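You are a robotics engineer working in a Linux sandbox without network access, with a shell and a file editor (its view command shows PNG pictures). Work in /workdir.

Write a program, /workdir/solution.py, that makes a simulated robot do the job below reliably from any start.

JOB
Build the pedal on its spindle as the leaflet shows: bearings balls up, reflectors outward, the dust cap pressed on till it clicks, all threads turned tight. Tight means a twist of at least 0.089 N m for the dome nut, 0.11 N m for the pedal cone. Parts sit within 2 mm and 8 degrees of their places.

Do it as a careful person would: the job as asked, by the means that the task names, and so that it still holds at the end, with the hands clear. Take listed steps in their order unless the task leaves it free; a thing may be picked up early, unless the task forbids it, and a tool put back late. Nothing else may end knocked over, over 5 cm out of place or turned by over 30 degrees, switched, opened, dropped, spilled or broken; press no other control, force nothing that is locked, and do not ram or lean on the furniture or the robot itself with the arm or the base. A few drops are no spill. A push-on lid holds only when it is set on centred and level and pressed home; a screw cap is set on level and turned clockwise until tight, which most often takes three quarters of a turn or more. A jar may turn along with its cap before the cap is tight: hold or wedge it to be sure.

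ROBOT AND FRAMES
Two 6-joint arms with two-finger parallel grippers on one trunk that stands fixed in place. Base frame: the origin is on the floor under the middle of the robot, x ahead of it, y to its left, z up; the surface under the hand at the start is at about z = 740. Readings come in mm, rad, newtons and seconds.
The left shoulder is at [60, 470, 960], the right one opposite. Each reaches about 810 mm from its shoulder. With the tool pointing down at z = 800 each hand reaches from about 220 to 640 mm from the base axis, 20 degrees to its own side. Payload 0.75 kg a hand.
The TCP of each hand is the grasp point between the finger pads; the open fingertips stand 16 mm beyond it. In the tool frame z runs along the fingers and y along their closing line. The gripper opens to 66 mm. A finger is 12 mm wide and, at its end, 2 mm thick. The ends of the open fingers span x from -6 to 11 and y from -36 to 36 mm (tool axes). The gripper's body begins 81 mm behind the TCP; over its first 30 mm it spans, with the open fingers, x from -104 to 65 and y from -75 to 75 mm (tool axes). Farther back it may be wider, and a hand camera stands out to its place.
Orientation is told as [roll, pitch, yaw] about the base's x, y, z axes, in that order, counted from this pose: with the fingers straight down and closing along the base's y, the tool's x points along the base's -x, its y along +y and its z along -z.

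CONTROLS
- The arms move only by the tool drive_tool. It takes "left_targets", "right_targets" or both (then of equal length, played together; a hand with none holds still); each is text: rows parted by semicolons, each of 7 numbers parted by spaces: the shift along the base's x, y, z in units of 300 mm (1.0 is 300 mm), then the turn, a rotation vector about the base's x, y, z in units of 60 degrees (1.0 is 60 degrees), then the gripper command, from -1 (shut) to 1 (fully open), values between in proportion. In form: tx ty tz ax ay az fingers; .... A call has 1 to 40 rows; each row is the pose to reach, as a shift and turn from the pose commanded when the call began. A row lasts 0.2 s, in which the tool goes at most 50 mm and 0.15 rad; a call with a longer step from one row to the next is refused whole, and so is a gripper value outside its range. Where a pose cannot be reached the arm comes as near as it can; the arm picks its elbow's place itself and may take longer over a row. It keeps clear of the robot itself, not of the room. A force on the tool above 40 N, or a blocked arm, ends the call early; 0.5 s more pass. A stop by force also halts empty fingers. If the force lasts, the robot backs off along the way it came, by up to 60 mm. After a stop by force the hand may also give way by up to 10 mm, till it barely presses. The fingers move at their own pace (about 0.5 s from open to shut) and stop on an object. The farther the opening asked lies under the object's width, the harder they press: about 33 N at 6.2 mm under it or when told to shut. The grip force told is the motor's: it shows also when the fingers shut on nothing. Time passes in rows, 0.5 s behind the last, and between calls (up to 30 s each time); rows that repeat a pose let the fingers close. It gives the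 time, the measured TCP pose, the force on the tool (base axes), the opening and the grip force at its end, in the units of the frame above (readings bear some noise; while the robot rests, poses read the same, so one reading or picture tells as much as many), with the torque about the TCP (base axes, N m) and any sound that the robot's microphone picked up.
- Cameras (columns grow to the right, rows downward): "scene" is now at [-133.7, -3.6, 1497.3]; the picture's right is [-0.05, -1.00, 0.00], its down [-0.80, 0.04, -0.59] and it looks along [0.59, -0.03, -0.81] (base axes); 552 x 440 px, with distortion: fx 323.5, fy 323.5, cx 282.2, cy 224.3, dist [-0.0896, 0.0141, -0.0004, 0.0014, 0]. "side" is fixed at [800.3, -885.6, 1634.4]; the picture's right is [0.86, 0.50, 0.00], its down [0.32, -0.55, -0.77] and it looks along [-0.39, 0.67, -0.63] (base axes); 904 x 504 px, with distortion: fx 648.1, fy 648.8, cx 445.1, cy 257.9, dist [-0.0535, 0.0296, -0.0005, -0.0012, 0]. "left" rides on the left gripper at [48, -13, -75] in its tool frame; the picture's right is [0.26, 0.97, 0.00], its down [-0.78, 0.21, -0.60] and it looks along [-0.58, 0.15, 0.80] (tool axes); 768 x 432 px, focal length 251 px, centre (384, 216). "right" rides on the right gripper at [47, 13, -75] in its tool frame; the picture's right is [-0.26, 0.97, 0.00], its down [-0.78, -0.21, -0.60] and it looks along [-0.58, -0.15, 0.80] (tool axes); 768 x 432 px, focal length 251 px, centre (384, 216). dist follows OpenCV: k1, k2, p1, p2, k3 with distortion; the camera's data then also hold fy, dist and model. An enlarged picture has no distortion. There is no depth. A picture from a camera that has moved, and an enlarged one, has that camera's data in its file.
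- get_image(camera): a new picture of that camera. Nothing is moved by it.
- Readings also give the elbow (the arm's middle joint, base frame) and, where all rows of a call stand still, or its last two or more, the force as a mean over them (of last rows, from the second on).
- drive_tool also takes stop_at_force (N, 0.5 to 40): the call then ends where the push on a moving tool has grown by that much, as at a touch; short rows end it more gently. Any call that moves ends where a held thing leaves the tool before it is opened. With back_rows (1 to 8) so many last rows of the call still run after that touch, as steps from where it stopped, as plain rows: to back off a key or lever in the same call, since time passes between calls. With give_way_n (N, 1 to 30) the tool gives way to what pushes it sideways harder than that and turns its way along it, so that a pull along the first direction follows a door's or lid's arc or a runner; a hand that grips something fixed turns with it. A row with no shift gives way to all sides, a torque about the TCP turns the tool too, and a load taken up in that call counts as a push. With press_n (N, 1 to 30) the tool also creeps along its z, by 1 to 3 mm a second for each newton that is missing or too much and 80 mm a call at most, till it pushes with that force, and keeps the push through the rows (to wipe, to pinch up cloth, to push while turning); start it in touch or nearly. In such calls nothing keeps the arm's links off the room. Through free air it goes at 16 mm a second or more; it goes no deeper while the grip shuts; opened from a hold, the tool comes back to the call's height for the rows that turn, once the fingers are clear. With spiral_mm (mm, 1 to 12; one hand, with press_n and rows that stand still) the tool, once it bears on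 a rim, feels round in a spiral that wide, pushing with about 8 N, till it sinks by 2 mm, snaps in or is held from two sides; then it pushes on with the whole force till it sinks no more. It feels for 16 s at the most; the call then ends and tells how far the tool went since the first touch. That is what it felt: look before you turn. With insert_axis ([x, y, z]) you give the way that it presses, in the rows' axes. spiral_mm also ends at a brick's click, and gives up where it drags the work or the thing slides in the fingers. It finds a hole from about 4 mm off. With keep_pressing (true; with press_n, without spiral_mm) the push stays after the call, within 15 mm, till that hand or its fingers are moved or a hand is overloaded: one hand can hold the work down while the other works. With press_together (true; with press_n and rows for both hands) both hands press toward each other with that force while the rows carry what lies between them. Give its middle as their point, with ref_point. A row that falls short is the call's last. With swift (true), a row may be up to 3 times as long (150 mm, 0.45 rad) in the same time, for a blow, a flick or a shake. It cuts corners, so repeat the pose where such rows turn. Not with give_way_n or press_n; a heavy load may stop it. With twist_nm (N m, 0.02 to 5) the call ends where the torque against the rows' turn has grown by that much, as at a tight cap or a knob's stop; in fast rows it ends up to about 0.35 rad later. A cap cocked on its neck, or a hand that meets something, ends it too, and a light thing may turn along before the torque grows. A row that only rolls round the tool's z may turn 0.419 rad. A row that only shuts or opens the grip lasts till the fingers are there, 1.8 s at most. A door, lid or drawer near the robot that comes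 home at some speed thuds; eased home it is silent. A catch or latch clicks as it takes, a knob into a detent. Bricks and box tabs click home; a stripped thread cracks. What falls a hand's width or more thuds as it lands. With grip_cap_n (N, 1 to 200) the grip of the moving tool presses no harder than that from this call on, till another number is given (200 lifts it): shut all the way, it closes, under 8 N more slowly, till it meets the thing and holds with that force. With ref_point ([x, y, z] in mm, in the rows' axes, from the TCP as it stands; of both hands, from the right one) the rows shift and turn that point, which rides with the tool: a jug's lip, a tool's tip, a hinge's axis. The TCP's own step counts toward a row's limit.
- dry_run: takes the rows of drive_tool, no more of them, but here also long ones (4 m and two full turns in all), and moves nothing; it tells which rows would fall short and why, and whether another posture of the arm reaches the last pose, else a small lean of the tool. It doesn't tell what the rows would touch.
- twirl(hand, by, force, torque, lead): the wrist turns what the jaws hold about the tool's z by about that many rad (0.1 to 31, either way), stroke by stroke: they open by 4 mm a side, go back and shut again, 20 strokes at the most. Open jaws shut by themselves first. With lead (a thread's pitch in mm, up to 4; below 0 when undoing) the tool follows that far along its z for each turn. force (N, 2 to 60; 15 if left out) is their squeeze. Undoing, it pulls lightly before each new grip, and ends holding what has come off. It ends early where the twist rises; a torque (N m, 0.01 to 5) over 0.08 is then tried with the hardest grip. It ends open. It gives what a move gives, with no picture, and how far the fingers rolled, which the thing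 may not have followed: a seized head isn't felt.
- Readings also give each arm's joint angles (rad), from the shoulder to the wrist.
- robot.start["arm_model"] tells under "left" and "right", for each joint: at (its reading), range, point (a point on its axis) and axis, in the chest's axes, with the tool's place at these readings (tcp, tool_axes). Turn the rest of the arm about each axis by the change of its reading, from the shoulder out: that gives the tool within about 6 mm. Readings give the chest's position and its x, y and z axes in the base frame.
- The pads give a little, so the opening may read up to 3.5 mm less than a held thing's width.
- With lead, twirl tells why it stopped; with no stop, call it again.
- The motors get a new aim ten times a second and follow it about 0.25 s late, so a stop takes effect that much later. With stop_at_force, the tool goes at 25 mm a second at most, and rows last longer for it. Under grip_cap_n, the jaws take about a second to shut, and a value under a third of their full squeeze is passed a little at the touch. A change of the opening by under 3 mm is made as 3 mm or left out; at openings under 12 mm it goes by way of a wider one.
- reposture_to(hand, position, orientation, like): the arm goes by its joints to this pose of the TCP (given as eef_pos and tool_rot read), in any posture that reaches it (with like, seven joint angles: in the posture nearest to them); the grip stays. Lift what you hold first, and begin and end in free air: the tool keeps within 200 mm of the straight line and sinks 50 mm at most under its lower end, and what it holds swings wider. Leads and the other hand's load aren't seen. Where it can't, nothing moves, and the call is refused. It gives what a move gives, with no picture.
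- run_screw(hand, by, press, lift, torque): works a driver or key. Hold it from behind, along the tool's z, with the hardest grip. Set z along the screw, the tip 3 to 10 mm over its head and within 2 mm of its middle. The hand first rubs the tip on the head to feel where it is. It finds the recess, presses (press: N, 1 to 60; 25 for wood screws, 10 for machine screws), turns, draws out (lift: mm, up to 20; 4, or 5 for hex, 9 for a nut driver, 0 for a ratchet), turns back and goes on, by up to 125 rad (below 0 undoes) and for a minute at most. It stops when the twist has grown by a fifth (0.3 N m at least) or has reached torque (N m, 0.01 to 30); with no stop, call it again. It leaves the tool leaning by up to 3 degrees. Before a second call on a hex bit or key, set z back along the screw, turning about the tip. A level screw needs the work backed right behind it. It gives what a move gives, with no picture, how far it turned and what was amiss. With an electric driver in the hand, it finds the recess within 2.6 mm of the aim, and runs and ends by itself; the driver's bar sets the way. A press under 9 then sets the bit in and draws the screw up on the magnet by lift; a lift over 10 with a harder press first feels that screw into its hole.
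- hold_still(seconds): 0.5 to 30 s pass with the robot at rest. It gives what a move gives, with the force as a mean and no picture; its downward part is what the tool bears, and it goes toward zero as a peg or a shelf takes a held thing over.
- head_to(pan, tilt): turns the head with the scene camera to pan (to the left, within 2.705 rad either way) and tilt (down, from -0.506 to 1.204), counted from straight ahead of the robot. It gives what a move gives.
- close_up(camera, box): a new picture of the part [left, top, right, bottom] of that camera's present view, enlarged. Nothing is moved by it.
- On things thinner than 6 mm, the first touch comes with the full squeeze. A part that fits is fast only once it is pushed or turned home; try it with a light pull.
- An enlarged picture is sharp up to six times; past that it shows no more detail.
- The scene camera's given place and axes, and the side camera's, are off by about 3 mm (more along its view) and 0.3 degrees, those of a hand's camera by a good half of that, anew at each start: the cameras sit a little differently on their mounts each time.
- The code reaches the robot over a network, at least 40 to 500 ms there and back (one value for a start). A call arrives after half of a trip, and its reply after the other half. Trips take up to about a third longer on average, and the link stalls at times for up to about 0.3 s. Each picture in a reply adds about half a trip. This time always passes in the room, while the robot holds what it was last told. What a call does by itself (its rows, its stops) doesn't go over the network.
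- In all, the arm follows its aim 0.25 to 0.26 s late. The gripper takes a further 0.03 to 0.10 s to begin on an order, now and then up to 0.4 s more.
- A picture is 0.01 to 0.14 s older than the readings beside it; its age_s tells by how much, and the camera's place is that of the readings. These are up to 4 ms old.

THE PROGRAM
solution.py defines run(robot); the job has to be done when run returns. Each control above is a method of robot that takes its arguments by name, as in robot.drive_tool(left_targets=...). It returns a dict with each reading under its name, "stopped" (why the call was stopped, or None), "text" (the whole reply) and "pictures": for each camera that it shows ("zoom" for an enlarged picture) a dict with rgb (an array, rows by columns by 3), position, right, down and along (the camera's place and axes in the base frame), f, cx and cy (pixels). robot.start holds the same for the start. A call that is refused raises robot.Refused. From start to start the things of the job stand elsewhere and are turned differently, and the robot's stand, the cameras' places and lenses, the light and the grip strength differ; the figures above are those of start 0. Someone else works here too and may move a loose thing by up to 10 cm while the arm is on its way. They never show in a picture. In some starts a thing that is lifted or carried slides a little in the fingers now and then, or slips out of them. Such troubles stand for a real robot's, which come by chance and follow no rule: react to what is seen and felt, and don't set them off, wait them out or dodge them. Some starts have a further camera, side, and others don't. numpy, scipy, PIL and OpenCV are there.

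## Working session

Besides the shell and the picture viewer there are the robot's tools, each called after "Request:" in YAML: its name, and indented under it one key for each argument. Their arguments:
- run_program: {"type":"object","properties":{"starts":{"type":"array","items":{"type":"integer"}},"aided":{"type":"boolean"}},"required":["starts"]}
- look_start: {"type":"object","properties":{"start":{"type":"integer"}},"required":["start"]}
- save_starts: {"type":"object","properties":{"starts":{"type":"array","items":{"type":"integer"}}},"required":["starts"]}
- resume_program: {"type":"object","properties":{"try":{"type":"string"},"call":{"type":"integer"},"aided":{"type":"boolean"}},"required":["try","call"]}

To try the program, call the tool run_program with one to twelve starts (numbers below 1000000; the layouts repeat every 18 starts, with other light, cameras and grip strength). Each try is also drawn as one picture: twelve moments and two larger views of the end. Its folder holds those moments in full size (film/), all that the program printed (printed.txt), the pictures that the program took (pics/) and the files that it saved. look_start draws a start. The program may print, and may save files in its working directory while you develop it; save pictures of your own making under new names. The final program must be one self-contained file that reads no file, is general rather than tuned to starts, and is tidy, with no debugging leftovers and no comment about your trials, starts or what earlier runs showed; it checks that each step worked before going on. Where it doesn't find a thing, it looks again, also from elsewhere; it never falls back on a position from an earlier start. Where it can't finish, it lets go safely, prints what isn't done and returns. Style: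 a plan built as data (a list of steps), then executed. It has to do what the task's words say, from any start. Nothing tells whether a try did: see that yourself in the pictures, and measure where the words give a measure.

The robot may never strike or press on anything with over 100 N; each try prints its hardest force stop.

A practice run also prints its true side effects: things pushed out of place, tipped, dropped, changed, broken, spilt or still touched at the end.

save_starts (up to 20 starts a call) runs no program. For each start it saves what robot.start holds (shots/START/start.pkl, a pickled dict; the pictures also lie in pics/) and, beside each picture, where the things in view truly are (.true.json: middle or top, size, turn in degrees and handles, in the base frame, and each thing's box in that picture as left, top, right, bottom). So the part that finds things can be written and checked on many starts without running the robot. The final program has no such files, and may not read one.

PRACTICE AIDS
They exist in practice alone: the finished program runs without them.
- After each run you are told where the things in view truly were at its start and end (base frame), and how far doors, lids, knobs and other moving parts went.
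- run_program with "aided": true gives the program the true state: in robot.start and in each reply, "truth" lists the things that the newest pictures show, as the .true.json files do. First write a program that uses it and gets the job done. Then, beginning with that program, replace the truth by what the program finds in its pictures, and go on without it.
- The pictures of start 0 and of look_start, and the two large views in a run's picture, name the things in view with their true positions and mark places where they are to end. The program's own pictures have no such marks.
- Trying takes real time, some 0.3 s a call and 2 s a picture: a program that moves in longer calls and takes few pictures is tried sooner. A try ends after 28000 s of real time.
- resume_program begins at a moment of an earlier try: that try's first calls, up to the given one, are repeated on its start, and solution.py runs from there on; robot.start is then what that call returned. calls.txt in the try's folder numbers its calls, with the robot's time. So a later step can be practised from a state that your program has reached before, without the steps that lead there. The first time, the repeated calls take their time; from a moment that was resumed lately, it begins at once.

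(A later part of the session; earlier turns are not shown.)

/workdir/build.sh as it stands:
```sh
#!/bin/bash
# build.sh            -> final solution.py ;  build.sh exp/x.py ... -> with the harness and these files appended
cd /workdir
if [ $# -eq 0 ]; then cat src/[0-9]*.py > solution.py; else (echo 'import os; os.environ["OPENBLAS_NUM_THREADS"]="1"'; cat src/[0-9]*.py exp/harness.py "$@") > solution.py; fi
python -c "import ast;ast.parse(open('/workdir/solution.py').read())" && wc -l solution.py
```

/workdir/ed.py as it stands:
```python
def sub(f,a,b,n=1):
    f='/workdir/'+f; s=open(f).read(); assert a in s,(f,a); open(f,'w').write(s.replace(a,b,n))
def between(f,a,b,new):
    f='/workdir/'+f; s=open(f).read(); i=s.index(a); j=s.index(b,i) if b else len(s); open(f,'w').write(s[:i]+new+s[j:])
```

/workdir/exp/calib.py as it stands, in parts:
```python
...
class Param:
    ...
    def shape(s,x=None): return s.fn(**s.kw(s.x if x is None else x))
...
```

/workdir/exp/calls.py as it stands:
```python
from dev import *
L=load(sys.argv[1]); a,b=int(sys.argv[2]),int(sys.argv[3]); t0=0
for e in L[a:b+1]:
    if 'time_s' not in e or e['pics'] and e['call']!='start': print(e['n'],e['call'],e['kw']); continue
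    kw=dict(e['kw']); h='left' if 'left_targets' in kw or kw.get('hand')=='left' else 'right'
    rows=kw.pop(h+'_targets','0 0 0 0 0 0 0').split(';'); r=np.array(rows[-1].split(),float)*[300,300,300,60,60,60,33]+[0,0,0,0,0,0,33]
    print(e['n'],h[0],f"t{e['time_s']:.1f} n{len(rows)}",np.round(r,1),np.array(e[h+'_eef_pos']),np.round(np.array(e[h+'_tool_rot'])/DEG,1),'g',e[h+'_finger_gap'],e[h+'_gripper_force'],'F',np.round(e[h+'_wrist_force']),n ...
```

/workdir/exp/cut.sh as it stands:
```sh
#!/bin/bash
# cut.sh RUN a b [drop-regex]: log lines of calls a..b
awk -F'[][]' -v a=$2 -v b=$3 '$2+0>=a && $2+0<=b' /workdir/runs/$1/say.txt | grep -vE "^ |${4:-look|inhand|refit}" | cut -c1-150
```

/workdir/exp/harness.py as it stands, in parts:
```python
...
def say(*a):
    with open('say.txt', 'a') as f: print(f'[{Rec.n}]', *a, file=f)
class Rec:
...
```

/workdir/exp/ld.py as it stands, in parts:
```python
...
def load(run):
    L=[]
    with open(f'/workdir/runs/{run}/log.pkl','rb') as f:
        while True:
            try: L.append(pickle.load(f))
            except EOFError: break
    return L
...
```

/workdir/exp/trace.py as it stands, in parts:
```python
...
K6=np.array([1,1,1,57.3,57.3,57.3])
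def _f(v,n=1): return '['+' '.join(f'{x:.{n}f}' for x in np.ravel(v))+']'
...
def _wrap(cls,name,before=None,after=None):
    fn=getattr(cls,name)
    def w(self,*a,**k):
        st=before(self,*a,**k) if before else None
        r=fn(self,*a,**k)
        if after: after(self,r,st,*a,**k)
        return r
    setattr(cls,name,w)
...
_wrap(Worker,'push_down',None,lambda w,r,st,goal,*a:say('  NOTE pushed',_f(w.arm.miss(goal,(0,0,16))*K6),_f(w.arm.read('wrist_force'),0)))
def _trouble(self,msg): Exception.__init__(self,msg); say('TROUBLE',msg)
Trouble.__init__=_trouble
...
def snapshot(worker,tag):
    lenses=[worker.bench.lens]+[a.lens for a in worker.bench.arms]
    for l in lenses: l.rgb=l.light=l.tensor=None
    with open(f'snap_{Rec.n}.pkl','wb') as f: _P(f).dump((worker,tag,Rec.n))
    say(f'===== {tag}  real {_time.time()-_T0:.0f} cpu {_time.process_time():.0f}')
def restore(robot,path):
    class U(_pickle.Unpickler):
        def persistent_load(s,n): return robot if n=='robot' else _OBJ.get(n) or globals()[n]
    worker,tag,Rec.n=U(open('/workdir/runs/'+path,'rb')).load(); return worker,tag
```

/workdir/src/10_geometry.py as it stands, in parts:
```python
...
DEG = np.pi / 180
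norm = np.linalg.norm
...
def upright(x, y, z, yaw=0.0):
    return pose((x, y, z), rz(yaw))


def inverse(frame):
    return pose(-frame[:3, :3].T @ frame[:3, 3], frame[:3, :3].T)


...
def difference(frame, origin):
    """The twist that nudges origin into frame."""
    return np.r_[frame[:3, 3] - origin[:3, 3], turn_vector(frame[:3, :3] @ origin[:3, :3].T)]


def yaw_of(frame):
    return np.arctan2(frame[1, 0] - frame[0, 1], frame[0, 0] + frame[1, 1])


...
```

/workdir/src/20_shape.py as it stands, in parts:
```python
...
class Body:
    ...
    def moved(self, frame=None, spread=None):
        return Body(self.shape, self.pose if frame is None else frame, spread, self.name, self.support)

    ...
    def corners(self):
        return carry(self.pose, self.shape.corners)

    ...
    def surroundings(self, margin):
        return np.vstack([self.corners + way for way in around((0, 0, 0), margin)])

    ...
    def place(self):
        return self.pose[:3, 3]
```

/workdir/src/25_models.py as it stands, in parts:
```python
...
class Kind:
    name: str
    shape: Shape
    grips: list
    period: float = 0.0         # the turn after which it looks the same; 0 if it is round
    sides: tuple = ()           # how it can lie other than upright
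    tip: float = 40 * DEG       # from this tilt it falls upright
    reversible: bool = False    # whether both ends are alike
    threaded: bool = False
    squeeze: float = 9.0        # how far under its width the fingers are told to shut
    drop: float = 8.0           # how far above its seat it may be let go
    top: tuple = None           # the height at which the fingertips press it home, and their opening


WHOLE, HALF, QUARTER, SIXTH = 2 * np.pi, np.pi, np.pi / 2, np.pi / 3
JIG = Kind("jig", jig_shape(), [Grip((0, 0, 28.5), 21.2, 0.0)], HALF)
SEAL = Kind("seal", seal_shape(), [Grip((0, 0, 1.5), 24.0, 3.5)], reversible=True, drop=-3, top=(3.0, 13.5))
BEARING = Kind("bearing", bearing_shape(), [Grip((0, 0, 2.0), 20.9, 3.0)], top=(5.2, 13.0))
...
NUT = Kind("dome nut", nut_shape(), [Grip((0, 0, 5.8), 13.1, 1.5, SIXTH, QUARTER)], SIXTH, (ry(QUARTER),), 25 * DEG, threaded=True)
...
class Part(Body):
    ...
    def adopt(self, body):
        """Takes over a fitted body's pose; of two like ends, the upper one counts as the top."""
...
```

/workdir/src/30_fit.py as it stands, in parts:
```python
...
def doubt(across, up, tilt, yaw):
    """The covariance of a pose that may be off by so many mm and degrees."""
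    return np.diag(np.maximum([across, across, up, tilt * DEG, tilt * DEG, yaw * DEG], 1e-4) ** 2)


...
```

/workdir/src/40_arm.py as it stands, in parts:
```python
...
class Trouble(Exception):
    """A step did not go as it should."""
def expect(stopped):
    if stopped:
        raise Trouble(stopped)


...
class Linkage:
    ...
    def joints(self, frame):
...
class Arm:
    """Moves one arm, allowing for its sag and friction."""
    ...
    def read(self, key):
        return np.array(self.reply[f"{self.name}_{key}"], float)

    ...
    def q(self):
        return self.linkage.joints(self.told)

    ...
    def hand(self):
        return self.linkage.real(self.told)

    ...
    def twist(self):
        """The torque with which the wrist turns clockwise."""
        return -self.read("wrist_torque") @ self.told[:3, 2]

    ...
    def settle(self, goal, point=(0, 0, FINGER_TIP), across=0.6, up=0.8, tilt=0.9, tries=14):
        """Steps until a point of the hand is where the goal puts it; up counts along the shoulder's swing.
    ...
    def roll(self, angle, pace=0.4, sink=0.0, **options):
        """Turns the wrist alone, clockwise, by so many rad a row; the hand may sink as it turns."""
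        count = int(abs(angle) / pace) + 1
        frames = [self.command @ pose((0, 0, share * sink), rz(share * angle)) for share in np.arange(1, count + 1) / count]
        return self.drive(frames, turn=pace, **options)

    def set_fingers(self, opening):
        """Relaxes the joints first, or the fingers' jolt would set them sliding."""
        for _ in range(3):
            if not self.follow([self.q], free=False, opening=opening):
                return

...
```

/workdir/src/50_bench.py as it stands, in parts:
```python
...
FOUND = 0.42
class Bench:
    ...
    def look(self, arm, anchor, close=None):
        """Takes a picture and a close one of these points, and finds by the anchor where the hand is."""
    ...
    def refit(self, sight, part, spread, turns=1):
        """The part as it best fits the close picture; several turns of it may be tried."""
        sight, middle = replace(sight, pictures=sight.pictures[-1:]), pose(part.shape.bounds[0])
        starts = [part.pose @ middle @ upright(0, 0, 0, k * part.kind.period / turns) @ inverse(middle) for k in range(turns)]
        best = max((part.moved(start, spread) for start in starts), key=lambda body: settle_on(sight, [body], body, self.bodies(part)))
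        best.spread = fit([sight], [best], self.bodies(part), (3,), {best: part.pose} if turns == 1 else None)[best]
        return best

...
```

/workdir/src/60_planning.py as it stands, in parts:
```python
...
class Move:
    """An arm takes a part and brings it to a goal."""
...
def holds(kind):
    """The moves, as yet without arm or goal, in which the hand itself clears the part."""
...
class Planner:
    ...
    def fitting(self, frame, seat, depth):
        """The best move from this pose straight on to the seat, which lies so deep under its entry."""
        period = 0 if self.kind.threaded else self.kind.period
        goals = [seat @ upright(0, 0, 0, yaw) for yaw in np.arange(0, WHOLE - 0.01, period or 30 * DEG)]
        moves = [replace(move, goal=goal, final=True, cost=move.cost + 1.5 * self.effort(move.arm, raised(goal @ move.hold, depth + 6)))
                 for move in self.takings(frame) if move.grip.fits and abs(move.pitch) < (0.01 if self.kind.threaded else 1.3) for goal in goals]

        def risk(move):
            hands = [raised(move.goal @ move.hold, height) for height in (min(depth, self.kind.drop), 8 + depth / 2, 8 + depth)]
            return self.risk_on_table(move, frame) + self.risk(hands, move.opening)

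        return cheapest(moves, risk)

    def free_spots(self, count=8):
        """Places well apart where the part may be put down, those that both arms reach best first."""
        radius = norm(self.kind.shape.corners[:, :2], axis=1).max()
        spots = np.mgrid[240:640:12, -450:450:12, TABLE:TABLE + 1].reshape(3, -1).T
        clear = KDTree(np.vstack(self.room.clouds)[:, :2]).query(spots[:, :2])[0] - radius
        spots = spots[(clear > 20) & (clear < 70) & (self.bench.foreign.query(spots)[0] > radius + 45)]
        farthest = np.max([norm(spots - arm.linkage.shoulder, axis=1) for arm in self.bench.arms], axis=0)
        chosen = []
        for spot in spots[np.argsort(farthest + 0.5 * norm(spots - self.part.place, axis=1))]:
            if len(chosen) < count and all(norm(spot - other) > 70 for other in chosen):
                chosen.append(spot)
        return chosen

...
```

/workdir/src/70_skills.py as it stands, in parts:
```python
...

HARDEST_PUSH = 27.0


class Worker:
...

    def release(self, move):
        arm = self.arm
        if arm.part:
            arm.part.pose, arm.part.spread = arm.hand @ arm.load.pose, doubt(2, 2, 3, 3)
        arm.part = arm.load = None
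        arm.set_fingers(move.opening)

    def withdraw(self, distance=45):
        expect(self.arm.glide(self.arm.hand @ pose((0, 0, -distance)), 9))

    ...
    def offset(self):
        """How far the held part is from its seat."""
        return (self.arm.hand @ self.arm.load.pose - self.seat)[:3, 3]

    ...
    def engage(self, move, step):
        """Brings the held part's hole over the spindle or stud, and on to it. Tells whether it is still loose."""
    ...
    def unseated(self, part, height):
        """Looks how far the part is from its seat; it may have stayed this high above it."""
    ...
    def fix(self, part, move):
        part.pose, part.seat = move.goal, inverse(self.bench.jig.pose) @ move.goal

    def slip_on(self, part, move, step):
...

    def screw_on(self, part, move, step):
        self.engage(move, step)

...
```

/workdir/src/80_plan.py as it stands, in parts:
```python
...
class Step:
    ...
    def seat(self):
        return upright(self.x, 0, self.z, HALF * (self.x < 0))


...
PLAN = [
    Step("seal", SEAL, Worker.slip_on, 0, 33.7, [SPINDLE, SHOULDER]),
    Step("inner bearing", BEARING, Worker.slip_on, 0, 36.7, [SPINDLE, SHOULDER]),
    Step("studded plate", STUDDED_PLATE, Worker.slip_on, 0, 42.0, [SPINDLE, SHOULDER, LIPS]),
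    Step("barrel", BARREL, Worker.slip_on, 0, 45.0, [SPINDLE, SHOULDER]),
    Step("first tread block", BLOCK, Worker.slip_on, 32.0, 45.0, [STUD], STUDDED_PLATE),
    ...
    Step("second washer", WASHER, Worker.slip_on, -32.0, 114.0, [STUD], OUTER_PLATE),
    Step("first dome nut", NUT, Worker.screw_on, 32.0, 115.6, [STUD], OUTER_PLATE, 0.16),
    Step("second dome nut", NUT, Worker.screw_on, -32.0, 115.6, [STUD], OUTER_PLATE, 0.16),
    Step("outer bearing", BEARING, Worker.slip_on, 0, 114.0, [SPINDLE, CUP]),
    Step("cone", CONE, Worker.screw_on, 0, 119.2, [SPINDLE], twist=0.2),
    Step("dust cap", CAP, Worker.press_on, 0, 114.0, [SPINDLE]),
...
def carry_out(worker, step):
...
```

```bash
cd /workdir && cat > exp/e12.py <<'EOF'
def tr(name): return [(t['centre'],t['tilt'],t['yaw']) for t in Rec.truth if name in t['name']][:1]
def run(robot):
    robot=Rec(robot); w,tag=restore(robot,'029_start8/snap_713.pkl'); arm=w.arm; part=arm.part; b=w.bench
    def show(tag,pic=True):
        if pic: robot.close_up(camera=arm.name,box=[284,100,484,213])
        r=arm.reply
        say(tag,r['time_s'],arm.hand[:3,3],f'q6 {arm.q[5]:.3f} tw {arm.twist:.3f}',arm.read('wrist_force'),arm.gap,arm.read('gripper_force'),tr('nut'),tr('spindle'))
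    try:
        move=Move(NUT.grips[0],inverse(arm.load.pose),0,arm,w.seat); show('start')
        part.pose=arm.hand@arm.load.pose; arm.part=arm.load=None
        for k in range(11):
            h=arm.hand
            stop=arm.roll(2.6-arm.q[5],0.3,sink=0.8,twist_nm=0.08); show('turned')
            part.pose=arm.hand@inverse(h)@part.pose
            if stop: break
            arm.set_fingers(22); show('open',0); arm.roll(-5*SIXTH); show('back',0)
            part.pose=upright(*w.seat[:2,3],part.place[2],yaw_of(part.pose))
            sight=b.look(arm,b.jig,part.surroundings(10)); part.adopt(b.refit(sight,part,doubt(0.7,1.5,1,4)))
            say('  seen',_f(difference(part.pose,w.seat)*K6))
            goal=min((upright(*part.place,yaw_of(part.pose))@m.hold for m in holds(NUT) if not m.pitch),key=lambda g:norm(g-arm.hand))
            arm.settle(goal,across=0.6,up=0.7); arm.set_fingers(13.1-3.5); show('shut',0)
        for k in range(12):
            arm.roll(0.012); show('tight',k%4==3)
    except Exception: say(_tb.format_exc())
EOF
./build.sh exp/trace.py exp/e12.py
```

```text
2183 solution.py
```

Request:
resume_program:
  try: "029_start8"
  call: 713
  aided: true

```text
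start 8: the program ran to its end; ended at 789 s after 86 calls; force stops 0; side effects: dome nut is still touched; picture: runs/032_start8/film.png
truly, at the start (base frame, mm): pedal spindle middle [393.0, 23.0, 805.0], turned -101.0 degrees; blue seal middle [335.0, -134.0, 758.0], turned -92.0 degrees; pedal bearing middle [333.0, -191.0, 760.0], turned -92.0 degrees; studded end plate middle [523.0, 278.0, 786.0], turned 175.0 degrees; pedal barrel middle [418.0, 232.0, 782.0], turned 46.0 degrees; rubber tread block middle [438.0, 171.0, 782.0], turned 5.0 degrees; amber reflector middle [448.0, -274.0, 779.0], turned -92.0 degrees; rubber tread block middle [393.0, 159.0, 782.0], turned 126.0 degrees; amber reflector middle [447.0, -322.0, 779.0], turned -92.0 degrees; outer end plate middle [356.0, 318.0, 762.0], turned -91.0 degrees; pedal washer middle [332.0, -251.0, 759.0], turned -92.0 degrees; pedal washer middle [330.0, -306.0, 759.0], turned -92.0 degrees; pedal bearing middle [391.0, -248.0, 760.0], turned -92.0 degrees; dome nut middle [395.0, -196.0, 756.0], turned -52.0 degrees; dome nut middle [437.0, -137.0, 756.0], turned -90.0 degrees; pedal cone middle [497.0, -366.0, 744.0], turned 104.0 degrees
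truly, at the end (base frame, mm): pedal spindle middle [308.0, 16.0, 805.0], turned -106.0 degrees; studded end plate middle [309.0, 16.0, 823.0], turned 73.0 degrees; pedal barrel middle [309.0, 16.0, 818.0], turned 27.0 degrees; rubber tread block middle [318.0, 48.0, 818.0], turned 74.0 degrees; rubber tread block middle [298.0, -16.0, 818.0], turned -109.0 degrees; outer end plate middle [309.0, 16.0, 855.0], turned -107.0 degrees; pedal washer middle [299.0, -15.0, 855.0], turned -80.0 degrees; pedal washer middle [318.0, 47.0, 855.0], turned 162.0 degrees; pedal bearing middle [391.0, -248.0, 760.0], turned -91.0 degrees; dome nut middle [299.0, -14.0, 863.0], turned -108.0 degrees; dome nut middle [436.0, -137.0, 756.0], turned -90.0 degrees; pedal cone middle [497.0, -366.0, 744.0], turned 104.0 degrees; dust cap middle [435.0, -222.0, 758.0], turned 80.0 degrees; bearing board middle [394.0, -228.0, 751.0], turned -91.0 degrees; block board middle [400.0, 251.0, 752.0], turned -91.0 degrees; pedal leaflet middle [680.0, -4.0, 873.0], turned -89.0 degrees
```

```bash
cd /workdir && grep -v fingers runs/032_start8/say.txt | cut -c1-170
```

```text
[714] start 680.0 [302.37 -18.65 879.11] q6 -0.247 tw -0.019 [ -8.1 -13.6   5.5] 12.2 26.7 [([300.0, -14.0, 869.0], 1, -75.0)] [([308.0, 16.0, 805.0], 0, -106.0)]
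[716] turned 684.8 [302.23 -18.94 878.5 ] q6 2.591 tw 0.056 [ 0.2 -0.9 11.8] 12.2 26.1 [([300.0, -13.0, 868.0], 0, 122.0)] [([308.0, 16.0, 805.0], 0, -106.0)]
[717] open 686.0 [302.83 -18.22 879.58] q6 2.592 tw -0.022 [4.1 7.2 0.6] 22.1 0.1 [([299.0, -14.0, 868.0], 0, 122.0)] [([308.0, 16.0, 805.0], 0, -106.0)]
[718] back 689.4 [302.42 -17.78 879.58] q6 -2.632 tw -0.038 [3.3 7.  0.4] 22.1 0.0 [([299.0, -14.0, 868.0], 0, 122.0)] [([308.0, 16.0, 805.0], 0, -106.0)]
[720]  look jig 0.71 [1.0 0.1 -0.3 0.1 -0.3 0.3]
[720]   refit dome nut 0.76 [-0.2 0.9 0.0 -0.0 -0.1 0.2]
[720]   seen [-0.2 0.9 5.6 0.1 -0.0 -161.9]
[722]   settle 2 [-0.5 -0.5 -0.6 -0.2 0.1 -0.1]
[723] shut 693.5 [301.5  -18.46 880.08] q6 -2.620 tw -0.004 [-2.4 -6.8 -0.3] 12.2 17.0 [([299.0, -14.0, 868.0], 0, 122.0)] [([308.0, 16.0, 805.0], 0, -106.0)]
[725] turned 698.1 [301.82 -18.39 879.89] q6 2.590 tw 0.033 [3.6 5.4 0.6] 12.2 17.1 [([300.0, -14.0, 868.0], 1, -177.0)] [([308.0, 16.0, 805.0], 0, -106.0)]
[726] open 699.2 [302.12 -18.59 879.9 ] q6 2.595 tw -0.066 [-3.2 -6.8 -3.2] 22.4 0.0 [([299.0, -14.0, 867.0], 0, -177.0)] [([308.0, 16.0, 805.0], 0, -106.0)]
[727] back 702.8 [302.51 -18.35 880.49] q6 -2.639 tw -0.024 [-3.8 -5.8 -2.2] 22.4 0.1 [([299.0, -14.0, 867.0], 0, -177.0)] [([308.0, 16.0, 805.0], 0, -106.0)]
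[729]  look jig 0.77 [0.3 0.2 -0.3 -0.0 -0.1 0.1]
[729]   refit dome nut 0.79 [-0.5 0.5 -0.1 -0.1 -0.1 -0.1]
[729]   seen [-0.5 0.5 5.3 0.0 -0.2 -100.4]
[730]   settle 1 [-0.3 0.0 -0.7 0.3 0.0 -0.1]
[731] shut 705.5 [300.99 -19.31 879.88] q6 -2.641 tw -0.005 [-3.5 -6.6  0.3] 12.2 17.6 [([299.0, -14.0, 867.0], 0, -177.0)] [([308.0, 16.0, 805.0], 0, -106.0)]
[733] turned 709.7 [301.85 -18.31 880.24] q6 2.585 tw -0.007 [ 3.3  7.8 -0.6] 12.2 18.0 [([299.0, -13.0, 868.0], 1, -116.0)] [([308.0, 16.0, 805.0], 0, -106.0)]
[734] open 710.9 [301.86 -18.61 880.26] q6 2.587 tw -0.037 [-3.9 -7.4 -3.7] 22.4 0.1 [([299.0, -15.0, 867.0], 0, -116.0)] [([308.0, 16.0, 805.0], 0, -106.0)]
[735] back 714.3 [301.87 -18.38 880.46] q6 -2.636 tw -0.036 [ 0.3 -0.2 -1.4] 22.4 0.0 [([299.0, -15.0, 867.0], 0, -116.0)] [([308.0, 16.0, 805.0], 0, -106.0)]
[737]  look jig 0.76 [0.0 0.2 -0.1 -0.0 -0.1 0.3]
[737]   refit dome nut 0.80 [-0.3 0.2 -1.1 -0.1 -0.1 -0.5]
[737]   seen [-0.3 0.2 4.6 -0.1 -0.1 -40.3]
[740]   settle 3 [-0.1 0.2 0.5 0.6 -0.1 -0.2]
[741] shut 718.3 [301.02 -19.21 878.29] q6 -2.645 tw -0.002 [-1.1 -2.3 -0.9] 12.2 18.1 [([299.0, -15.0, 867.0], 0, -116.0)] [([308.0, 16.0, 805.0], 0, -106.0)]
[743] turned 722.6 [301.1  -18.52 879.47] q6 2.595 tw -0.009 [ 4.8  8.2 -0.5] 12.2 17.8 [([299.0, -14.0, 867.0], 1, -56.0)] [([308.0, 16.0, 805.0], 0, -106.0)]
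[744] open 723.9 [301.1  -19.32 878.7 ] q6 2.600 tw 0.004 [-3.4 -6.  -3.5] 22.4 0.1 [([299.0, -15.0, 866.0], 0, -56.0)] [([308.0, 16.0, 805.0], 0, -106.0)]
[745] back 727.4 [300.82 -18.39 879.46] q6 -2.638 tw -0.007 [-3.  -3.1 -1.7] 22.4 0.0 [([299.0, -15.0, 866.0], 0, -56.0)] [([308.0, 16.0, 805.0], 0, -106.0)]
[747]  look jig 0.77 [0.2 0.2 -0.1 0.0 -0.0 0.0]
[747]   refit dome nut 0.78 [0.0 0.1 -1.5 -0.1 0.0 0.3]
[747]   seen [0.0 0.1 4.3 -0.1 0.0 19.8]
[751]   settle 4 [-0.0 0.3 0.2 0.9 0.1 0.2]
[752] shut 732.8 [301.26 -19.47 878.08] q6 -2.638 tw -0.043 [ -5.5 -10.3  -0.6] 12.2 17.1 [([299.0, -15.0, 866.0], 0, -56.0)] [([308.0, 16.0, 805.0], 0, -106.0)]
[754] turned 739.6 [301.   -18.49 878.45] q6 2.599 tw 0.043 [1.  3.2 0.2] 12.2 17.0 [([298.0, -14.0, 866.0], 1, 4.0)] [([308.0, 16.0, 805.0], 0, -106.0)]
[755] open 740.9 [301.38 -17.48 877.52] q6 2.598 tw 0.036 [ 7.8 12.7  1.1] 22.4 0.0 [([299.0, -15.0, 865.0], 0, 4.0)] [([308.0, 16.0, 805.0], 0, -106.0)]
[756] back 744.2 [300.85 -18.46 878.45] q6 -2.624 tw -0.034 [ 4.4  6.5 -0.5] 22.4 0.2 [([299.0, -15.0, 865.0], 0, 4.0)] [([308.0, 16.0, 805.0], 0, -106.0)]
[758]  look jig 0.76 [0.1 0.0 -0.1 -0.0 -0.1 0.2]
[758]   refit dome nut 0.79 [-0.1 0.1 -1.5 -0.1 -0.0 -0.1]
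[758]   seen [-0.1 0.1 3.2 -0.2 0.0 79.7]
[762]   settle 4 [0.1 -0.3 -0.8 0.1 0.3 0.1]
[763] shut 749.4 [301.21 -19.41 877.47] q6 -2.642 tw 0.017 [-4.5 -7.7 -1. ] 12.2 17.7 [([299.0, -15.0, 865.0], 0, 4.0)] [([308.0, 16.0, 805.0], 0, -106.0)]
[765] turned 753.9 [301.08 -19.35 877.57] q6 2.589 tw 0.039 [-2.  -4.2  0. ] 12.2 17.9 [([299.0, -15.0, 865.0], 0, 64.0)] [([308.0, 16.0, 805.0], 0, -106.0)]
[766] open 755.3 [301.18 -19.45 877.58] q6 2.596 tw -0.072 [-1.9 -4.9 -3.2] 22.4 0.0 [([299.0, -15.0, 864.0], 0, 64.0)] [([308.0, 16.0, 805.0], 0, -106.0)]
[767] back 758.6 [301.81 -18.68 878.68] q6 -2.632 tw -0.012 [4.2 6.5 0.7] 22.4 0.0 [([299.0, -15.0, 864.0], 0, 64.0)] [([308.0, 16.0, 805.0], 0, -106.0)]
[769]  look jig 0.69 [0.3 -0.0 -0.4 0.1 -0.2 0.5]
[769]   refit dome nut 0.79 [-0.5 -0.1 -0.7 -0.1 -0.1 -0.6]
[769]   seen [-0.5 -0.1 2.6 -0.2 0.1 139.5]
[771]   settle 2 [0.2 -0.3 -0.7 0.1 0.1 -0.2]
[772] shut 761.8 [300.62 -18.98 876.7 ] q6 -2.643 tw 0.009 [ 1.2  0.  -0.4] 12.2 17.4 [([298.0, -14.0, 864.0], 0, 64.0)] [([308.0, 16.0, 805.0], 0, -106.0)]
[774] turned 766.0 [301.89 -19.22 876.91] q6 2.596 tw 0.087 [-2.3 -5.5 -0.9] 12.2 17.5 [([299.0, -15.0, 864.0], 1, 124.0)] [([308.0, 16.0, 805.0], 0, -106.0)]
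[775] open 767.5 [301.9  -19.42 877.31] q6 2.596 tw 0.011 [-5.2 -9.  -3.5] 22.4 0.1 [([299.0, -15.0, 863.0], 0, 124.0)] [([308.0, 16.0, 805.0], 0, -106.0)]
[776] back 771.0 [302.2  -19.26 877.6 ] q6 -2.629 tw -0.040 [-3.7 -6.1 -2.3] 22.4 0.1 [([299.0, -15.0, 863.0], 0, 124.0)] [([308.0, 16.0, 805.0], 0, -106.0)]
[778]  look jig 0.70 [0.5 0.2 0.1 -0.0 -0.1 0.2]
[778]   refit dome nut 0.82 [-0.3 0.2 -1.6 -0.2 -0.0 0.6]
[778]   seen [-0.3 0.2 1.2 -0.0 -0.2 -160.2]
[781]   settle 3 [-0.3 -0.4 -0.2 0.2 -0.2 0.1]
[782] shut 775.1 [301.34 -18.77 875.8 ] q6 -2.649 tw -0.024 [-1.8 -5.6 -0.2] 12.2 17.8 [([298.0, -14.0, 863.0], 0, 124.0)] [([308.0, 16.0, 805.0], 0, -106.0)]
[783]   ! drive_tool stopped in row 15 (right hand): the torque grew by the amount asked; the commanded pose is now the measured one
[784] turned 778.9 [300.92 -17.38 875.27] q6 1.458 tw 0.000 [0.7 2.  0.5] 12.5 18.0 [([300.0, -14.0, 863.0], 0, -106.0)] [([308.0, 16.0, 805.0], 0, -106.0)]
[785] tight 779.9 [300.73 -17.36 875.3 ] q6 1.459 tw 0.041 [5.  7.1 1.6] 12.5 18.4 [([300.0, -14.0, 863.0], 0, -106.0)] [([308.0, 16.0, 805.0], 0, -106.0)]
[786] tight 780.9 [300.05 -17.99 875.6 ] q6 1.469 tw 0.109 [-2.  -4.6  0.1] 12.2 17.9 [([299.0, -14.0, 863.0], 0, -107.0)] [([308.0, 16.0, 805.0], 0, -106.0)]
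[787] tight 781.7 [300.34 -17.78 875.49] q6 1.476 tw 0.137 [3.8 7.2 2.6] 12.5 17.5 [([299.0, -14.0, 863.0], 1, -107.0)] [([308.0, 16.0, 805.0], 0, -106.0)]
[789] tight 782.4 [300.33 -17.58 875.49] q6 1.488 tw 0.184 [-0.7 -0.5 -0.1] 12.5 18.0 [([299.0, -14.0, 863.0], 1, -108.0)] [([308.0, 16.0, 805.0], 0, -106.0)]
[790] tight 783.4 [300.25 -17.68 875.51] q6 1.503 tw 0.137 [-5.  -8.7 -0.6] 12.5 18.5 [([299.0, -14.0, 863.0], 1, -108.0)] [([308.0, 16.0, 805.0], 0, -106.0)]
[791] tight 784.1 [300.14 -17.68 875.51] q6 1.514 tw 0.233 [-0.9 -1.3  0.2] 12.5 18.5 [([299.0, -14.0, 863.0], 1, -108.0)] [([308.0, 16.0, 805.0], 0, -106.0)]
[792] tight 784.9 [300.14 -17.69 875.5 ] q6 1.521 tw 0.197 [-1.6 -1.2  0.2] 12.5 18.6 [([299.0, -14.0, 863.0], 1, -108.0)] [([308.0, 16.0, 805.0], 0, -106.0)]
[794] tight 785.7 [300.13 -17.6  875.48] q6 1.529 tw 0.211 [-1.8 -1.1  1.2] 12.5 19.1 [([299.0, -14.0, 863.0], 1, -108.0)] [([308.0, 16.0, 805.0], 0, -106.0)]
[795] tight 786.6 [300.03 -17.62 875.46] q6 1.545 tw 0.184 [3.8 8.4 1.2] 12.5 18.8 [([299.0, -14.0, 863.0], 1, -108.0)] [([308.0, 16.0, 805.0], 0, -106.0)]
[796] tight 787.4 [299.94 -17.59 875.5 ] q6 1.563 tw 0.108 [0.8 0.5 0.5] 12.5 19.2 [([299.0, -14.0, 863.0], 1, -108.0)] [([308.0, 16.0, 805.0], 0, -106.0)]
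[797] tight 788.1 [300.12 -17.62 875.46] q6 1.570 tw 0.195 [3.  8.6 3.7] 12.7 18.8 [([299.0, -14.0, 863.0], 1, -108.0)] [([308.0, 16.0, 805.0], 0, -106.0)]
[799] tight 788.9 [299.93 -17.93 875.47] q6 1.582 tw 0.200 [-5.7 -7.3 -0.3] 12.7 19.6 [([299.0, -14.0, 863.0], 0, -108.0)] [([308.0, 16.0, 805.0], 0, -106.0)]
```

```bash
cd /workdir
python3 - <<'EOF'
from ed import *
f='src/70_skills.py'
between(f,'    def screw_on(',None,'''    def regrip(self, part, move):
        """Lets a threaded part go, turns the wrist back and takes the part again."""
        arm, bench = self.arm, self.bench
        self.release(move, 2 * part.kind.radius + 5.5)
        expect(arm.roll(-SIXTH * ((arm.q[5] + STROKE_END + 0.1) // SIXTH)))
        part.pose = upright(*self.seat[:2, 3], part.place[2], yaw_of(part.pose))
        seen = bench.refit(bench.look(arm, bench.jig, part.surroundings(10)), part, doubt(0.7, 1, 1, 5 * bool(part.kind.period)), 3 if part.kind.period else 1)
        if seen.support < FOUND:
            raise Trouble(f"the {part.name} came off its thread")
        part.pose = upright(*seen.place, yaw_of(seen.pose))
        turns = np.arange(0, WHOLE, part.kind.period or DEG)
        arm.settle(min((part.pose @ upright(0, 0, 0, yaw) @ move.hold for yaw in turns), key=lambda hand: norm(hand - arm.hand)), across=0.6, up=0.7)
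        arm.set_fingers(move.grip.width - (4 if part.kind.period else 9))
        arm.part, arm.load = part, part.moved(inverse(arm.hand) @ part.pose)

    def tighten(self, twist):
        """Turns on in small steps with the hardest grip, and tells whether the wrist then bears this twist."""
        arm, felt = self.arm, [0.0]
        arm.set_fingers(0)
        for _ in range(25):
            arm.roll(0.012)
            felt.append(arm.twist)
            if np.mean(felt[-2:]) > twist:
                return True
        return False

    def screw_on(self, part, move, step):
        self.engage(move, step)
        for _ in range(20):
            stopped = self.arm.roll(STROKE_END - self.arm.q[5], 0.3, 0.8, twist_nm=0.08)
            if stopped and self.offset[2] < 2.5 and self.tighten(step.twist):
                break
            self.regrip(part, move)
        else:
            raise Trouble(f"the {part.name} would not turn tight")
        self.release(move)
        self.withdraw(25)
        if self.unseated(part, 0) > 1.8:
            raise Trouble(f"the {part.name} is not in its seat")
        self.fix(part, move)

    def press_on(self, part, move, step):
        self.slip_on(part, move, step)

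''')
sub(f,'''    def release(self, move):''','''    def release(self, move, opening=None):''')
sub(f,'''        arm.set_fingers(move.opening)
''','''        arm.set_fingers(opening or move.opening)
''')
sub(f,'HARDEST_PUSH = 27.0\n','HARDEST_PUSH = 27.0     # N\nSTROKE_END = 2.6        # the wrist turns threads between this angle and its opposite\n')
sub('src/25_models.py','''their opening
''','''their opening

    @property
    def radius(self):
        return norm(self.shape.corners[:, :2], axis=1).max()
''')
f='src/60_planning.py'
sub(f,"        radius = norm(self.kind.shape.corners[:, :2], axis=1).max()\n","        radius = self.kind.radius\n")
sub(f,'''1.3) for goal in goals]
''','''1.3) for goal in goals]
        for move in moves if self.kind.threaded else []:
            move.cost += 0.5 * (move.arm.linkage.joints(move.goal @ move.hold)[5] + 1)      # leaves room for a long first stroke
''')
sub('src/80_plan.py','OUTER_PLATE, 0.16','OUTER_PLATE, 0.21',2)
sub('src/80_plan.py','twist=0.2','twist=0.24')
sub('exp/trace.py',"def _trouble(","""_wrap(Arm,'roll',None,lambda arm,r,st,angle,*a,**k:say(f'  roll {angle:.2f} q6 {arm.q[5]:.3f} tw {arm.twist:.2f}',arm.gap,r or ''))
def _trouble(""")
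EOF
cat > exp/e12.py <<'EOF'
def run(robot):
    robot=Rec(robot); w,tag=restore(robot,open('/workdir/exp/snap.txt').read().strip())
    try:
        for k,step in list(enumerate(PLAN))[tag:]:
            snapshot(w,k); carry_out(w,step)
        snapshot(w,16)
    except Exception: say(_tb.format_exc())
EOF
echo 029_start8/snap_672.pkl > exp/snap.txt; ./build.sh exp/trace.py exp/e12.py
```

```text
2211 solution.py
```

Request:
resume_program:
  try: "029_start8"
  call: 672
  aided: true

```text
start 8: the program ran to its end; ended at 964 s after 247 calls; force stops 0; side effects: none; picture: runs/033_start8/film.png
truly, at the start (base frame, mm): pedal spindle middle [393.0, 23.0, 805.0], turned -101.0 degrees; blue seal middle [335.0, -134.0, 758.0], turned -92.0 degrees; pedal bearing middle [333.0, -191.0, 760.0], turned -92.0 degrees; studded end plate middle [523.0, 278.0, 786.0], turned 175.0 degrees; pedal barrel middle [418.0, 232.0, 782.0], turned 46.0 degrees; rubber tread block middle [438.0, 171.0, 782.0], turned 5.0 degrees; amber reflector middle [448.0, -274.0, 779.0], turned -92.0 degrees; rubber tread block middle [393.0, 159.0, 782.0], turned 126.0 degrees; amber reflector middle [447.0, -322.0, 779.0], turned -92.0 degrees; outer end plate middle [356.0, 318.0, 762.0], turned -91.0 degrees; pedal washer middle [332.0, -251.0, 759.0], turned -92.0 degrees; pedal washer middle [330.0, -306.0, 759.0], turned -92.0 degrees; pedal bearing middle [391.0, -248.0, 760.0], turned -92.0 degrees; dome nut middle [395.0, -196.0, 756.0], turned -52.0 degrees; dome nut middle [437.0, -137.0, 756.0], turned -90.0 degrees; pedal cone middle [497.0, -366.0, 744.0], turned 104.0 degrees
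truly, at the end (base frame, mm): pedal spindle middle [308.0, 16.0, 805.0], turned -106.0 degrees; blue seal middle [308.0, 16.0, 775.0], turned 17.0 degrees; pedal bearing middle [308.0, 16.0, 780.0], turned -83.0 degrees; studded end plate middle [308.0, 17.0, 827.0], turned 51.0 degrees; pedal barrel middle [308.0, 17.0, 823.0], turned 5.0 degrees; rubber tread block middle [330.0, 43.0, 823.0], turned 53.0 degrees; amber reflector middle [283.0, -15.0, 826.0], turned -127.0 degrees; rubber tread block middle [287.0, -9.0, 823.0], turned -127.0 degrees; amber reflector middle [335.0, 50.0, 826.0], turned -127.0 degrees; outer end plate middle [308.0, 17.0, 859.0], turned -129.0 degrees; pedal washer middle [288.0, -9.0, 860.0], turned -107.0 degrees; pedal washer middle [328.0, 42.0, 860.0], turned 164.0 degrees; pedal bearing middle [391.0, -248.0, 760.0], turned -91.0 degrees; dome nut middle [288.0, -8.0, 867.0], turned 8.0 degrees; dome nut middle [328.0, 42.0, 867.0], turned 6.0 degrees; pedal cone middle [497.0, -366.0, 744.0], turned 104.0 degrees
```

```bash
cd /workdir && exp/cut.sh 033_start8 0 9999 "look|inhand|refit (outer|dome)|fingers|settle|travel|roll -|roll 5.2. q6 2.[56]|glide.*[0-9]\] [0-9.]*$" | tail -120
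```

```text
[672] ===== 11  real 685 cpu 1
[672] PLAN dome nut: right w13.1 pitch0 pick lean-0 az98 put lean0 az-167 at [302 -19 856] final=True cost 0.1 cpu 0.0
[692]   >> off seat [-0.4 -0.2 27.7 0.2 -0.5 -0.6] gates [7.0] TRUE [-9 -31 150] tilt 1 yaw 150
[695]   >> off seat [0.6 0.3 9.8 0.4 -0.4 0.4] gates [7.0] TRUE [-8 -30 132] tilt 0 yaw 151
[699]   >> off seat [0.2 -0.5 6.5 0.2 -0.3 0.8] gates [7.0] TRUE [-8 -30 129] tilt 0 yaw 151
[700]   roll 4.91 q6 2.594 tw 0.02 12.2 
[771]   ! drive_tool stopped in row 7 (right hand): the torque grew by the amount asked; the commanded pose is now the measured one
[771]   roll 5.24 q6 -1.014 tw -0.07 12.5 stopped in row 7 (right hand): the torque grew by the amount asked; the commanded pose is now the measured o
[773]   roll 0.01 q6 -1.016 tw 0.04 12.2 
[774]   roll 0.01 q6 -1.012 tw 0.21 12.2 
[775]   roll 0.01 q6 -1.004 tw 0.29 12.2 
[779]   SEATED 0.6 from 0 dome nut 0.82 [-0.7 -0.1 0.4 -0.5 0.1 49.8] TRUE [-10 -30 123] tilt 0 yaw 139
[779] ===== 12  real 1137 cpu 9
[779] PLAN dome nut: right w13.1 pitch0 pick lean0 az57 put lean0 az-167 at [320 42 856] final=True cost 1.1 cpu 0.0
[797]   >> off seat [0.9 -0.6 28.3 0.7 -0.7 1.2] gates [7.0] TRUE [10 31 151] tilt 1 yaw 150
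[804]   >> off seat [0.4 -1.1 9.6 0.5 -0.7 -0.4] gates [7.0] TRUE [10 30 132] tilt 0 yaw 149
[809]   >> off seat [0.6 0.8 11.6 0.9 -0.7 -0.3] gates [7.0] TRUE [10 32 134] tilt 1 yaw 149
[813]   >> off seat [0.4 -0.1 9.2 0.1 -0.7 -1.0] gates [7.0] TRUE [10 31 131] tilt 0 yaw 149
[818]   >> off seat [-0.0 0.5 10.9 0.7 -0.5 -0.1] gates [7.0] TRUE [9 32 134] tilt 1 yaw 150
[822]   >> off seat [0.2 0.1 5.5 0.0 -0.2 -0.2] gates [7.0] TRUE [10 32 128] tilt 1 yaw 150
[823]   roll 4.88 q6 2.586 tw 0.05 12.2 
[883]   roll 5.30 q6 2.586 tw 0.02 12.2 
[895]   roll 4.20 q6 2.590 tw 0.02 12.2 
[904]   ! drive_tool stopped in row 11 (right hand): the torque grew by the amount asked; the commanded pose is now the measured one
[904]   roll 5.24 q6 0.211 tw -0.06 12.5 stopped in row 11 (right hand): the torque grew by the amount asked; the commanded pose is now the measured o
[915]   ! drive_tool stopped in row 3 (right hand): the torque grew by the amount asked; the commanded pose is now the measured one
[915]   roll 4.51 q6 -1.574 tw 0.01 12.2 stopped in row 3 (right hand): the torque grew by the amount asked; the commanded pose is now the measured on
[919] TROUBLE the dome nut came off its thread
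[919] Traceback (most recent call last):
<run_path>.Trouble: the dome nut came off its thread
```

```bash
cd /workdir && exp/cut.sh 033_start8 822 919 "look" | cut -c1-110 | head -70; python3 - <<'EOF'
import pickle
f=open('runs/033_start8/log.pkl','rb')
while True:
    try: e=pickle.load(f)
    except EOFError: break
    if 'truth' in e and e['call']=='get_image' and e['n']>698:
        print(e['n'],[(t['name'][:7],t['centre'][2],t['tilt'],t['yaw']) for t in e['truth'] if 'plate' in t['name'] or ('nut' in t['name'] and t['centre'][2]>800)])
EOF
```

```text
[822]   inhand dome nut 0.77 [-0.0 0.0 0.0 -0.3 -0.2 0.1] at [0.6 -0.1 18.5]
[822]   refit outer plate 0.74 [-0.5 0.2 0.0 -0.0 -0.0 -0.3]
[822]   >> off seat [0.2 0.1 5.5 0.0 -0.2 -0.2] gates [7.0] TRUE [10 32 128] tilt 1 yaw 150
[823]   roll 4.88 q6 2.586 tw 0.05 12.2 
[824]   fingers 20.6 -> 20.0 0.0N [-0.0 -0.4 -1.0 0.1 -0.0 -0.2]
[825]   roll -5.24 q6 -2.642 tw -0.04 20.0 
[827]   refit dome nut 0.79 [0.2 -0.5 1.1 -0.1 -0.2 0.3]
[834]   settle 7 [-0.1 0.1 0.3 -0.6 0.1 -0.3]
[835]   fingers 9.1 -> 12.5 18.1N [-0.6 -0.9 -2.8 -0.5 0.2 -0.0]
[836]   roll 5.26 q6 2.584 tw 0.04 12.5 
[837]   fingers 20.6 -> 20.3 0.1N [-0.0 -0.1 0.0 0.0 -0.0 -0.1]
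[838]   roll -5.24 q6 -2.642 tw -0.02 20.3 
[840]   refit dome nut 0.80 [0.3 -0.7 0.3 -0.2 -0.3 0.3]
[850]   settle 10 [0.1 -0.2 0.3 0.2 -0.5 -0.1]
[851]   fingers 9.1 -> 12.2 18.4N [0.4 0.4 1.6 0.0 -0.0 0.0]
[852]   roll 5.25 q6 2.584 tw 0.03 12.2 
[853]   fingers 20.6 -> 20.3 0.0N [0.0 -0.1 0.1 -0.0 0.0 0.1]
[854]   roll -5.24 q6 -2.648 tw -0.03 20.3 
[856]   refit dome nut 0.80 [0.5 -0.6 -0.4 -0.0 -0.3 0.5]
[863]   settle 7 [0.3 0.4 -0.1 0.6 -0.5 0.0]
[864]   fingers 9.1 -> 12.2 18.6N [0.6 0.6 -0.3 0.2 -0.1 0.0]
[865]   roll 5.25 q6 2.584 tw 0.03 12.2 
[866]   fingers 20.6 -> 20.3 0.1N [0.0 0.0 -0.0 -0.0 0.0 0.1]
[867]   roll -5.24 q6 -2.646 tw -0.04 20.3 
[869]   refit dome nut 0.80 [0.6 -0.9 -2.0 -0.0 -0.1 -0.4]
[870]   settle 1 [0.1 0.1 -0.4 -0.2 -0.1 -0.2]
[871]   fingers 9.1 -> 12.2 18.4N [-0.1 -0.1 1.8 0.0 -0.0 -0.0]
[872]   roll 5.25 q6 2.588 tw -0.00 12.2 
[873]   fingers 20.6 -> 20.3 0.0N [0.1 0.0 -0.0 -0.0 0.0 0.1]
[874]   roll -5.24 q6 -2.635 tw 0.00 20.3 
[876]   refit dome nut 0.79 [-0.2 -0.6 -1.0 -0.1 -0.1 2.9]
[881]   settle 5 [-0.2 -0.1 -0.5 -0.0 -0.1 -0.3]
[882]   fingers 9.1 -> 12.2 18.3N [0.0 -0.2 0.9 -0.0 -0.0 -0.0]
[883]   roll 5.30 q6 2.586 tw 0.02 12.2 
[884]   fingers 20.6 -> 20.3 0.1N [-0.1 -0.1 0.0 0.0 -0.0 -0.1]
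[885]   roll -5.24 q6 -2.637 tw 0.00 20.3 
[887]   refit dome nut 0.82 [0.2 -1.2 -0.0 -0.0 -0.3 0.2]
[893]   settle 6 [0.2 -0.4 0.4 -0.1 0.3 0.0]
[894]   fingers 9.1 -> 12.2 18.9N [0.2 -0.2 0.8 0.1 -0.0 -0.0]
[895]   roll 4.20 q6 2.590 tw 0.02 12.2 
[896]   fingers 20.6 -> 20.3 0.1N [-1.2 0.6 1.2 0.3 0.2 0.1]
[897]   roll -5.24 q6 -2.635 tw 0.00 20.3 
[899]   refit dome nut 0.81 [0.5 -0.5 -1.9 -0.0 -0.1 -0.2]
[902]   settle 3 [0.3 0.8 0.8 -0.1 -0.1 -0.1]
[903]   fingers 9.1 -> 12.2 18.7N [-0.4 -0.1 -0.5 0.0 -0.0 0.0]
[904]   ! drive_tool stopped in row 11 (right hand): the torque grew by the amount asked; the commanded pose i
[904]   roll 5.24 q6 0.211 tw -0.06 12.5 stopped in row 11 (right hand): the torque grew by the amount asked; 
[905]   fingers 20.6 -> 20.3 0.1N [-0.4 0.2 -0.1 0.0 0.1 0.5]
[906]   roll -2.09 q6 -1.886 tw -0.04 20.3 
[908]   refit dome nut 0.79 [2.4 -1.2 -1.6 0.3 0.1 2.2]
[913]   settle 5 [-0.4 -0.2 -0.6 -0.4 0.4 0.1]
[914]   fingers 9.1 -> 12.2 18.0N [0.0 0.0 3.7 0.1 -0.1 -0.1]
[915]   ! drive_tool stopped in row 3 (right hand): the torque grew by the amount asked; the commanded pose is
[915]   roll 4.51 q6 -1.574 tw 0.01 12.2 stopped in row 3 (right hand): the torque grew by the amount asked; t
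[916]   fingers 20.6 -> 20.3 0.0N [-0.4 1.1 4.4 0.2 -0.0 0.6]
[917]   roll -1.05 q6 -2.615 tw 0.00 20.3 
[919]   refit dome nut 0.17 [-0.4 0.6 0.2 -0.2 -0.2 19.9]
[919] TROUBLE the dome nut came off its thread
[919] Traceback (most recent call last):
703 [('studded', 823.0, 0, 74.0), ('outer e', 855.0, 0, -106.0), ('dome nu', 868.0, 0, 123.0)]
710 [('studded', 823.0, 0, 73.0), ('outer e', 855.0, 0, -107.0), ('dome nu', 867.0, 0, -177.0)]
721 [('studded', 823.0, 0, 73.0), ('outer e', 855.0, 0, -107.0), ('dome nu', 866.0, 0, -117.0)]
731 [('studded', 823.0, 0, 73.0), ('outer e', 855.0, 0, -107.0), ('dome nu', 865.0, 0, -56.0)]
741 [('studded', 823.0, 0, 73.0), ('outer e', 855.0, 0, -107.0), ('dome nu', 865.0, 0, 4.0)]
750 [('studded', 823.0, 0, 73.0), ('outer e', 855.0, 0, -107.0), ('dome nu', 864.0, 0, 63.0)]
762 [('studded', 823.0, 0, 73.0), ('outer e', 855.0, 0, -108.0), ('dome nu', 863.0, 0, 124.0)]
778 [('studded', 823.0, 0, 73.0), ('outer e', 855.0, 0, -108.0), ('dome nu', 863.0, 0, 33.0)]
781 [('studded', 823.0, 0, 73.0), ('outer e', 855.0, 0, -108.0), ('dome nu', 863.0, 0, 33.0)]
784 [('studded', 823.0, 0, 73.0), ('outer e', 855.0, 0, -108.0), ('dome nu', 863.0, 0, 33.0)]
788 [('studded', 823.0, 0, 73.0), ('outer e', 855.0, 0, -108.0), ('dome nu', 863.0, 0, 33.0)]
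796 [('studded', 823.0, 0, 73.0), ('outer e', 855.0, 0, -108.0), ('dome nu', 863.0, 0, 33.0), ('dome nu', 891.0, 1, 44.0)]
803 [('studded', 823.0, 0, 73.0), ('outer e', 855.0, 0, -108.0), ('dome nu', 863.0, 0, 33.0), ('dome nu', 872.0, 1, 42.0)]
808 [('studded', 823.0, 0, 73.0), ('outer e', 855.0, 0, -108.0), ('dome nu', 863.0, 0, 33.0), ('dome nu', 874.0, 1, 43.0)]
812 [('studded', 823.0, 0, 73.0), ('outer e', 855.0, 0, -107.0), ('dome nu', 863.0, 0, 33.0), ('dome nu', 871.0, 0, 43.0)]
817 [('studded', 823.0, 0, 74.0), ('outer e', 855.0, 0, -107.0), ('dome nu', 863.0, 0, 34.0), ('dome nu', 873.0, 1, 44.0)]
821 [('studded', 823.0, 1, 74.0), ('outer e', 855.0, 0, -107.0), ('dome nu', 863.0, 1, 34.0), ('dome nu', 868.0, 1, 44.0)]
826 [('studded', 823.0, 0, 73.0), ('outer e', 855.0, 0, -107.0), ('dome nu', 863.0, 0, 33.0), ('dome nu', 868.0, 0, 125.0)]
839 [('studded', 823.0, 0, 73.0), ('outer e', 855.0, 0, -107.0), ('dome nu', 863.0, 0, 32.0), ('dome nu', 867.0, 0, -175.0)]
855 [('studded', 823.0, 0, 73.0), ('outer e', 855.0, 0, -108.0), ('dome nu', 863.0, 0, 32.0), ('dome nu', 866.0, 0, -115.0)]
868 [('studded', 823.0, 0, 73.0), ('outer e', 855.0, 0, -107.0), ('dome nu', 863.0, 0, 30.0), ('dome nu', 865.0, 0, -55.0)]
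875 [('studded', 823.0, 0, 74.0), ('outer e', 855.0, 0, -106.0), ('dome nu', 863.0, 0, 31.0), ('dome nu', 865.0, 0, 8.0)]
886 [('studded', 823.0, 0, 73.0), ('outer e', 855.0, 0, -108.0), ('dome nu', 863.0, 0, 30.0), ('dome nu', 864.0, 0, 65.0)]
898 [('studded', 823.0, 0, 73.0), ('outer e', 855.0, 0, -108.0), ('dome nu', 863.0, 0, 30.0), ('dome nu', 863.0, 0, -176.0)]
907 [('studded', 827.0, 0, 67.0), ('outer e', 859.0, 0, -113.0), ('dome nu', 867.0, 0, 24.0), ('dome nu', 867.0, 0, 23.0)]
918 [('studded', 827.0, 0, 51.0), ('outer e', 859.0, 0, -129.0), ('dome nu', 867.0, 0, 8.0), ('dome nu', 867.0, 0, 6.0)]
```

```bash
cd /workdir && python3 exp/calls.py 033_start8 893 917 | grep -v -E "get_image|close_up" | cut -c1-190
```

```text
(no output)
```

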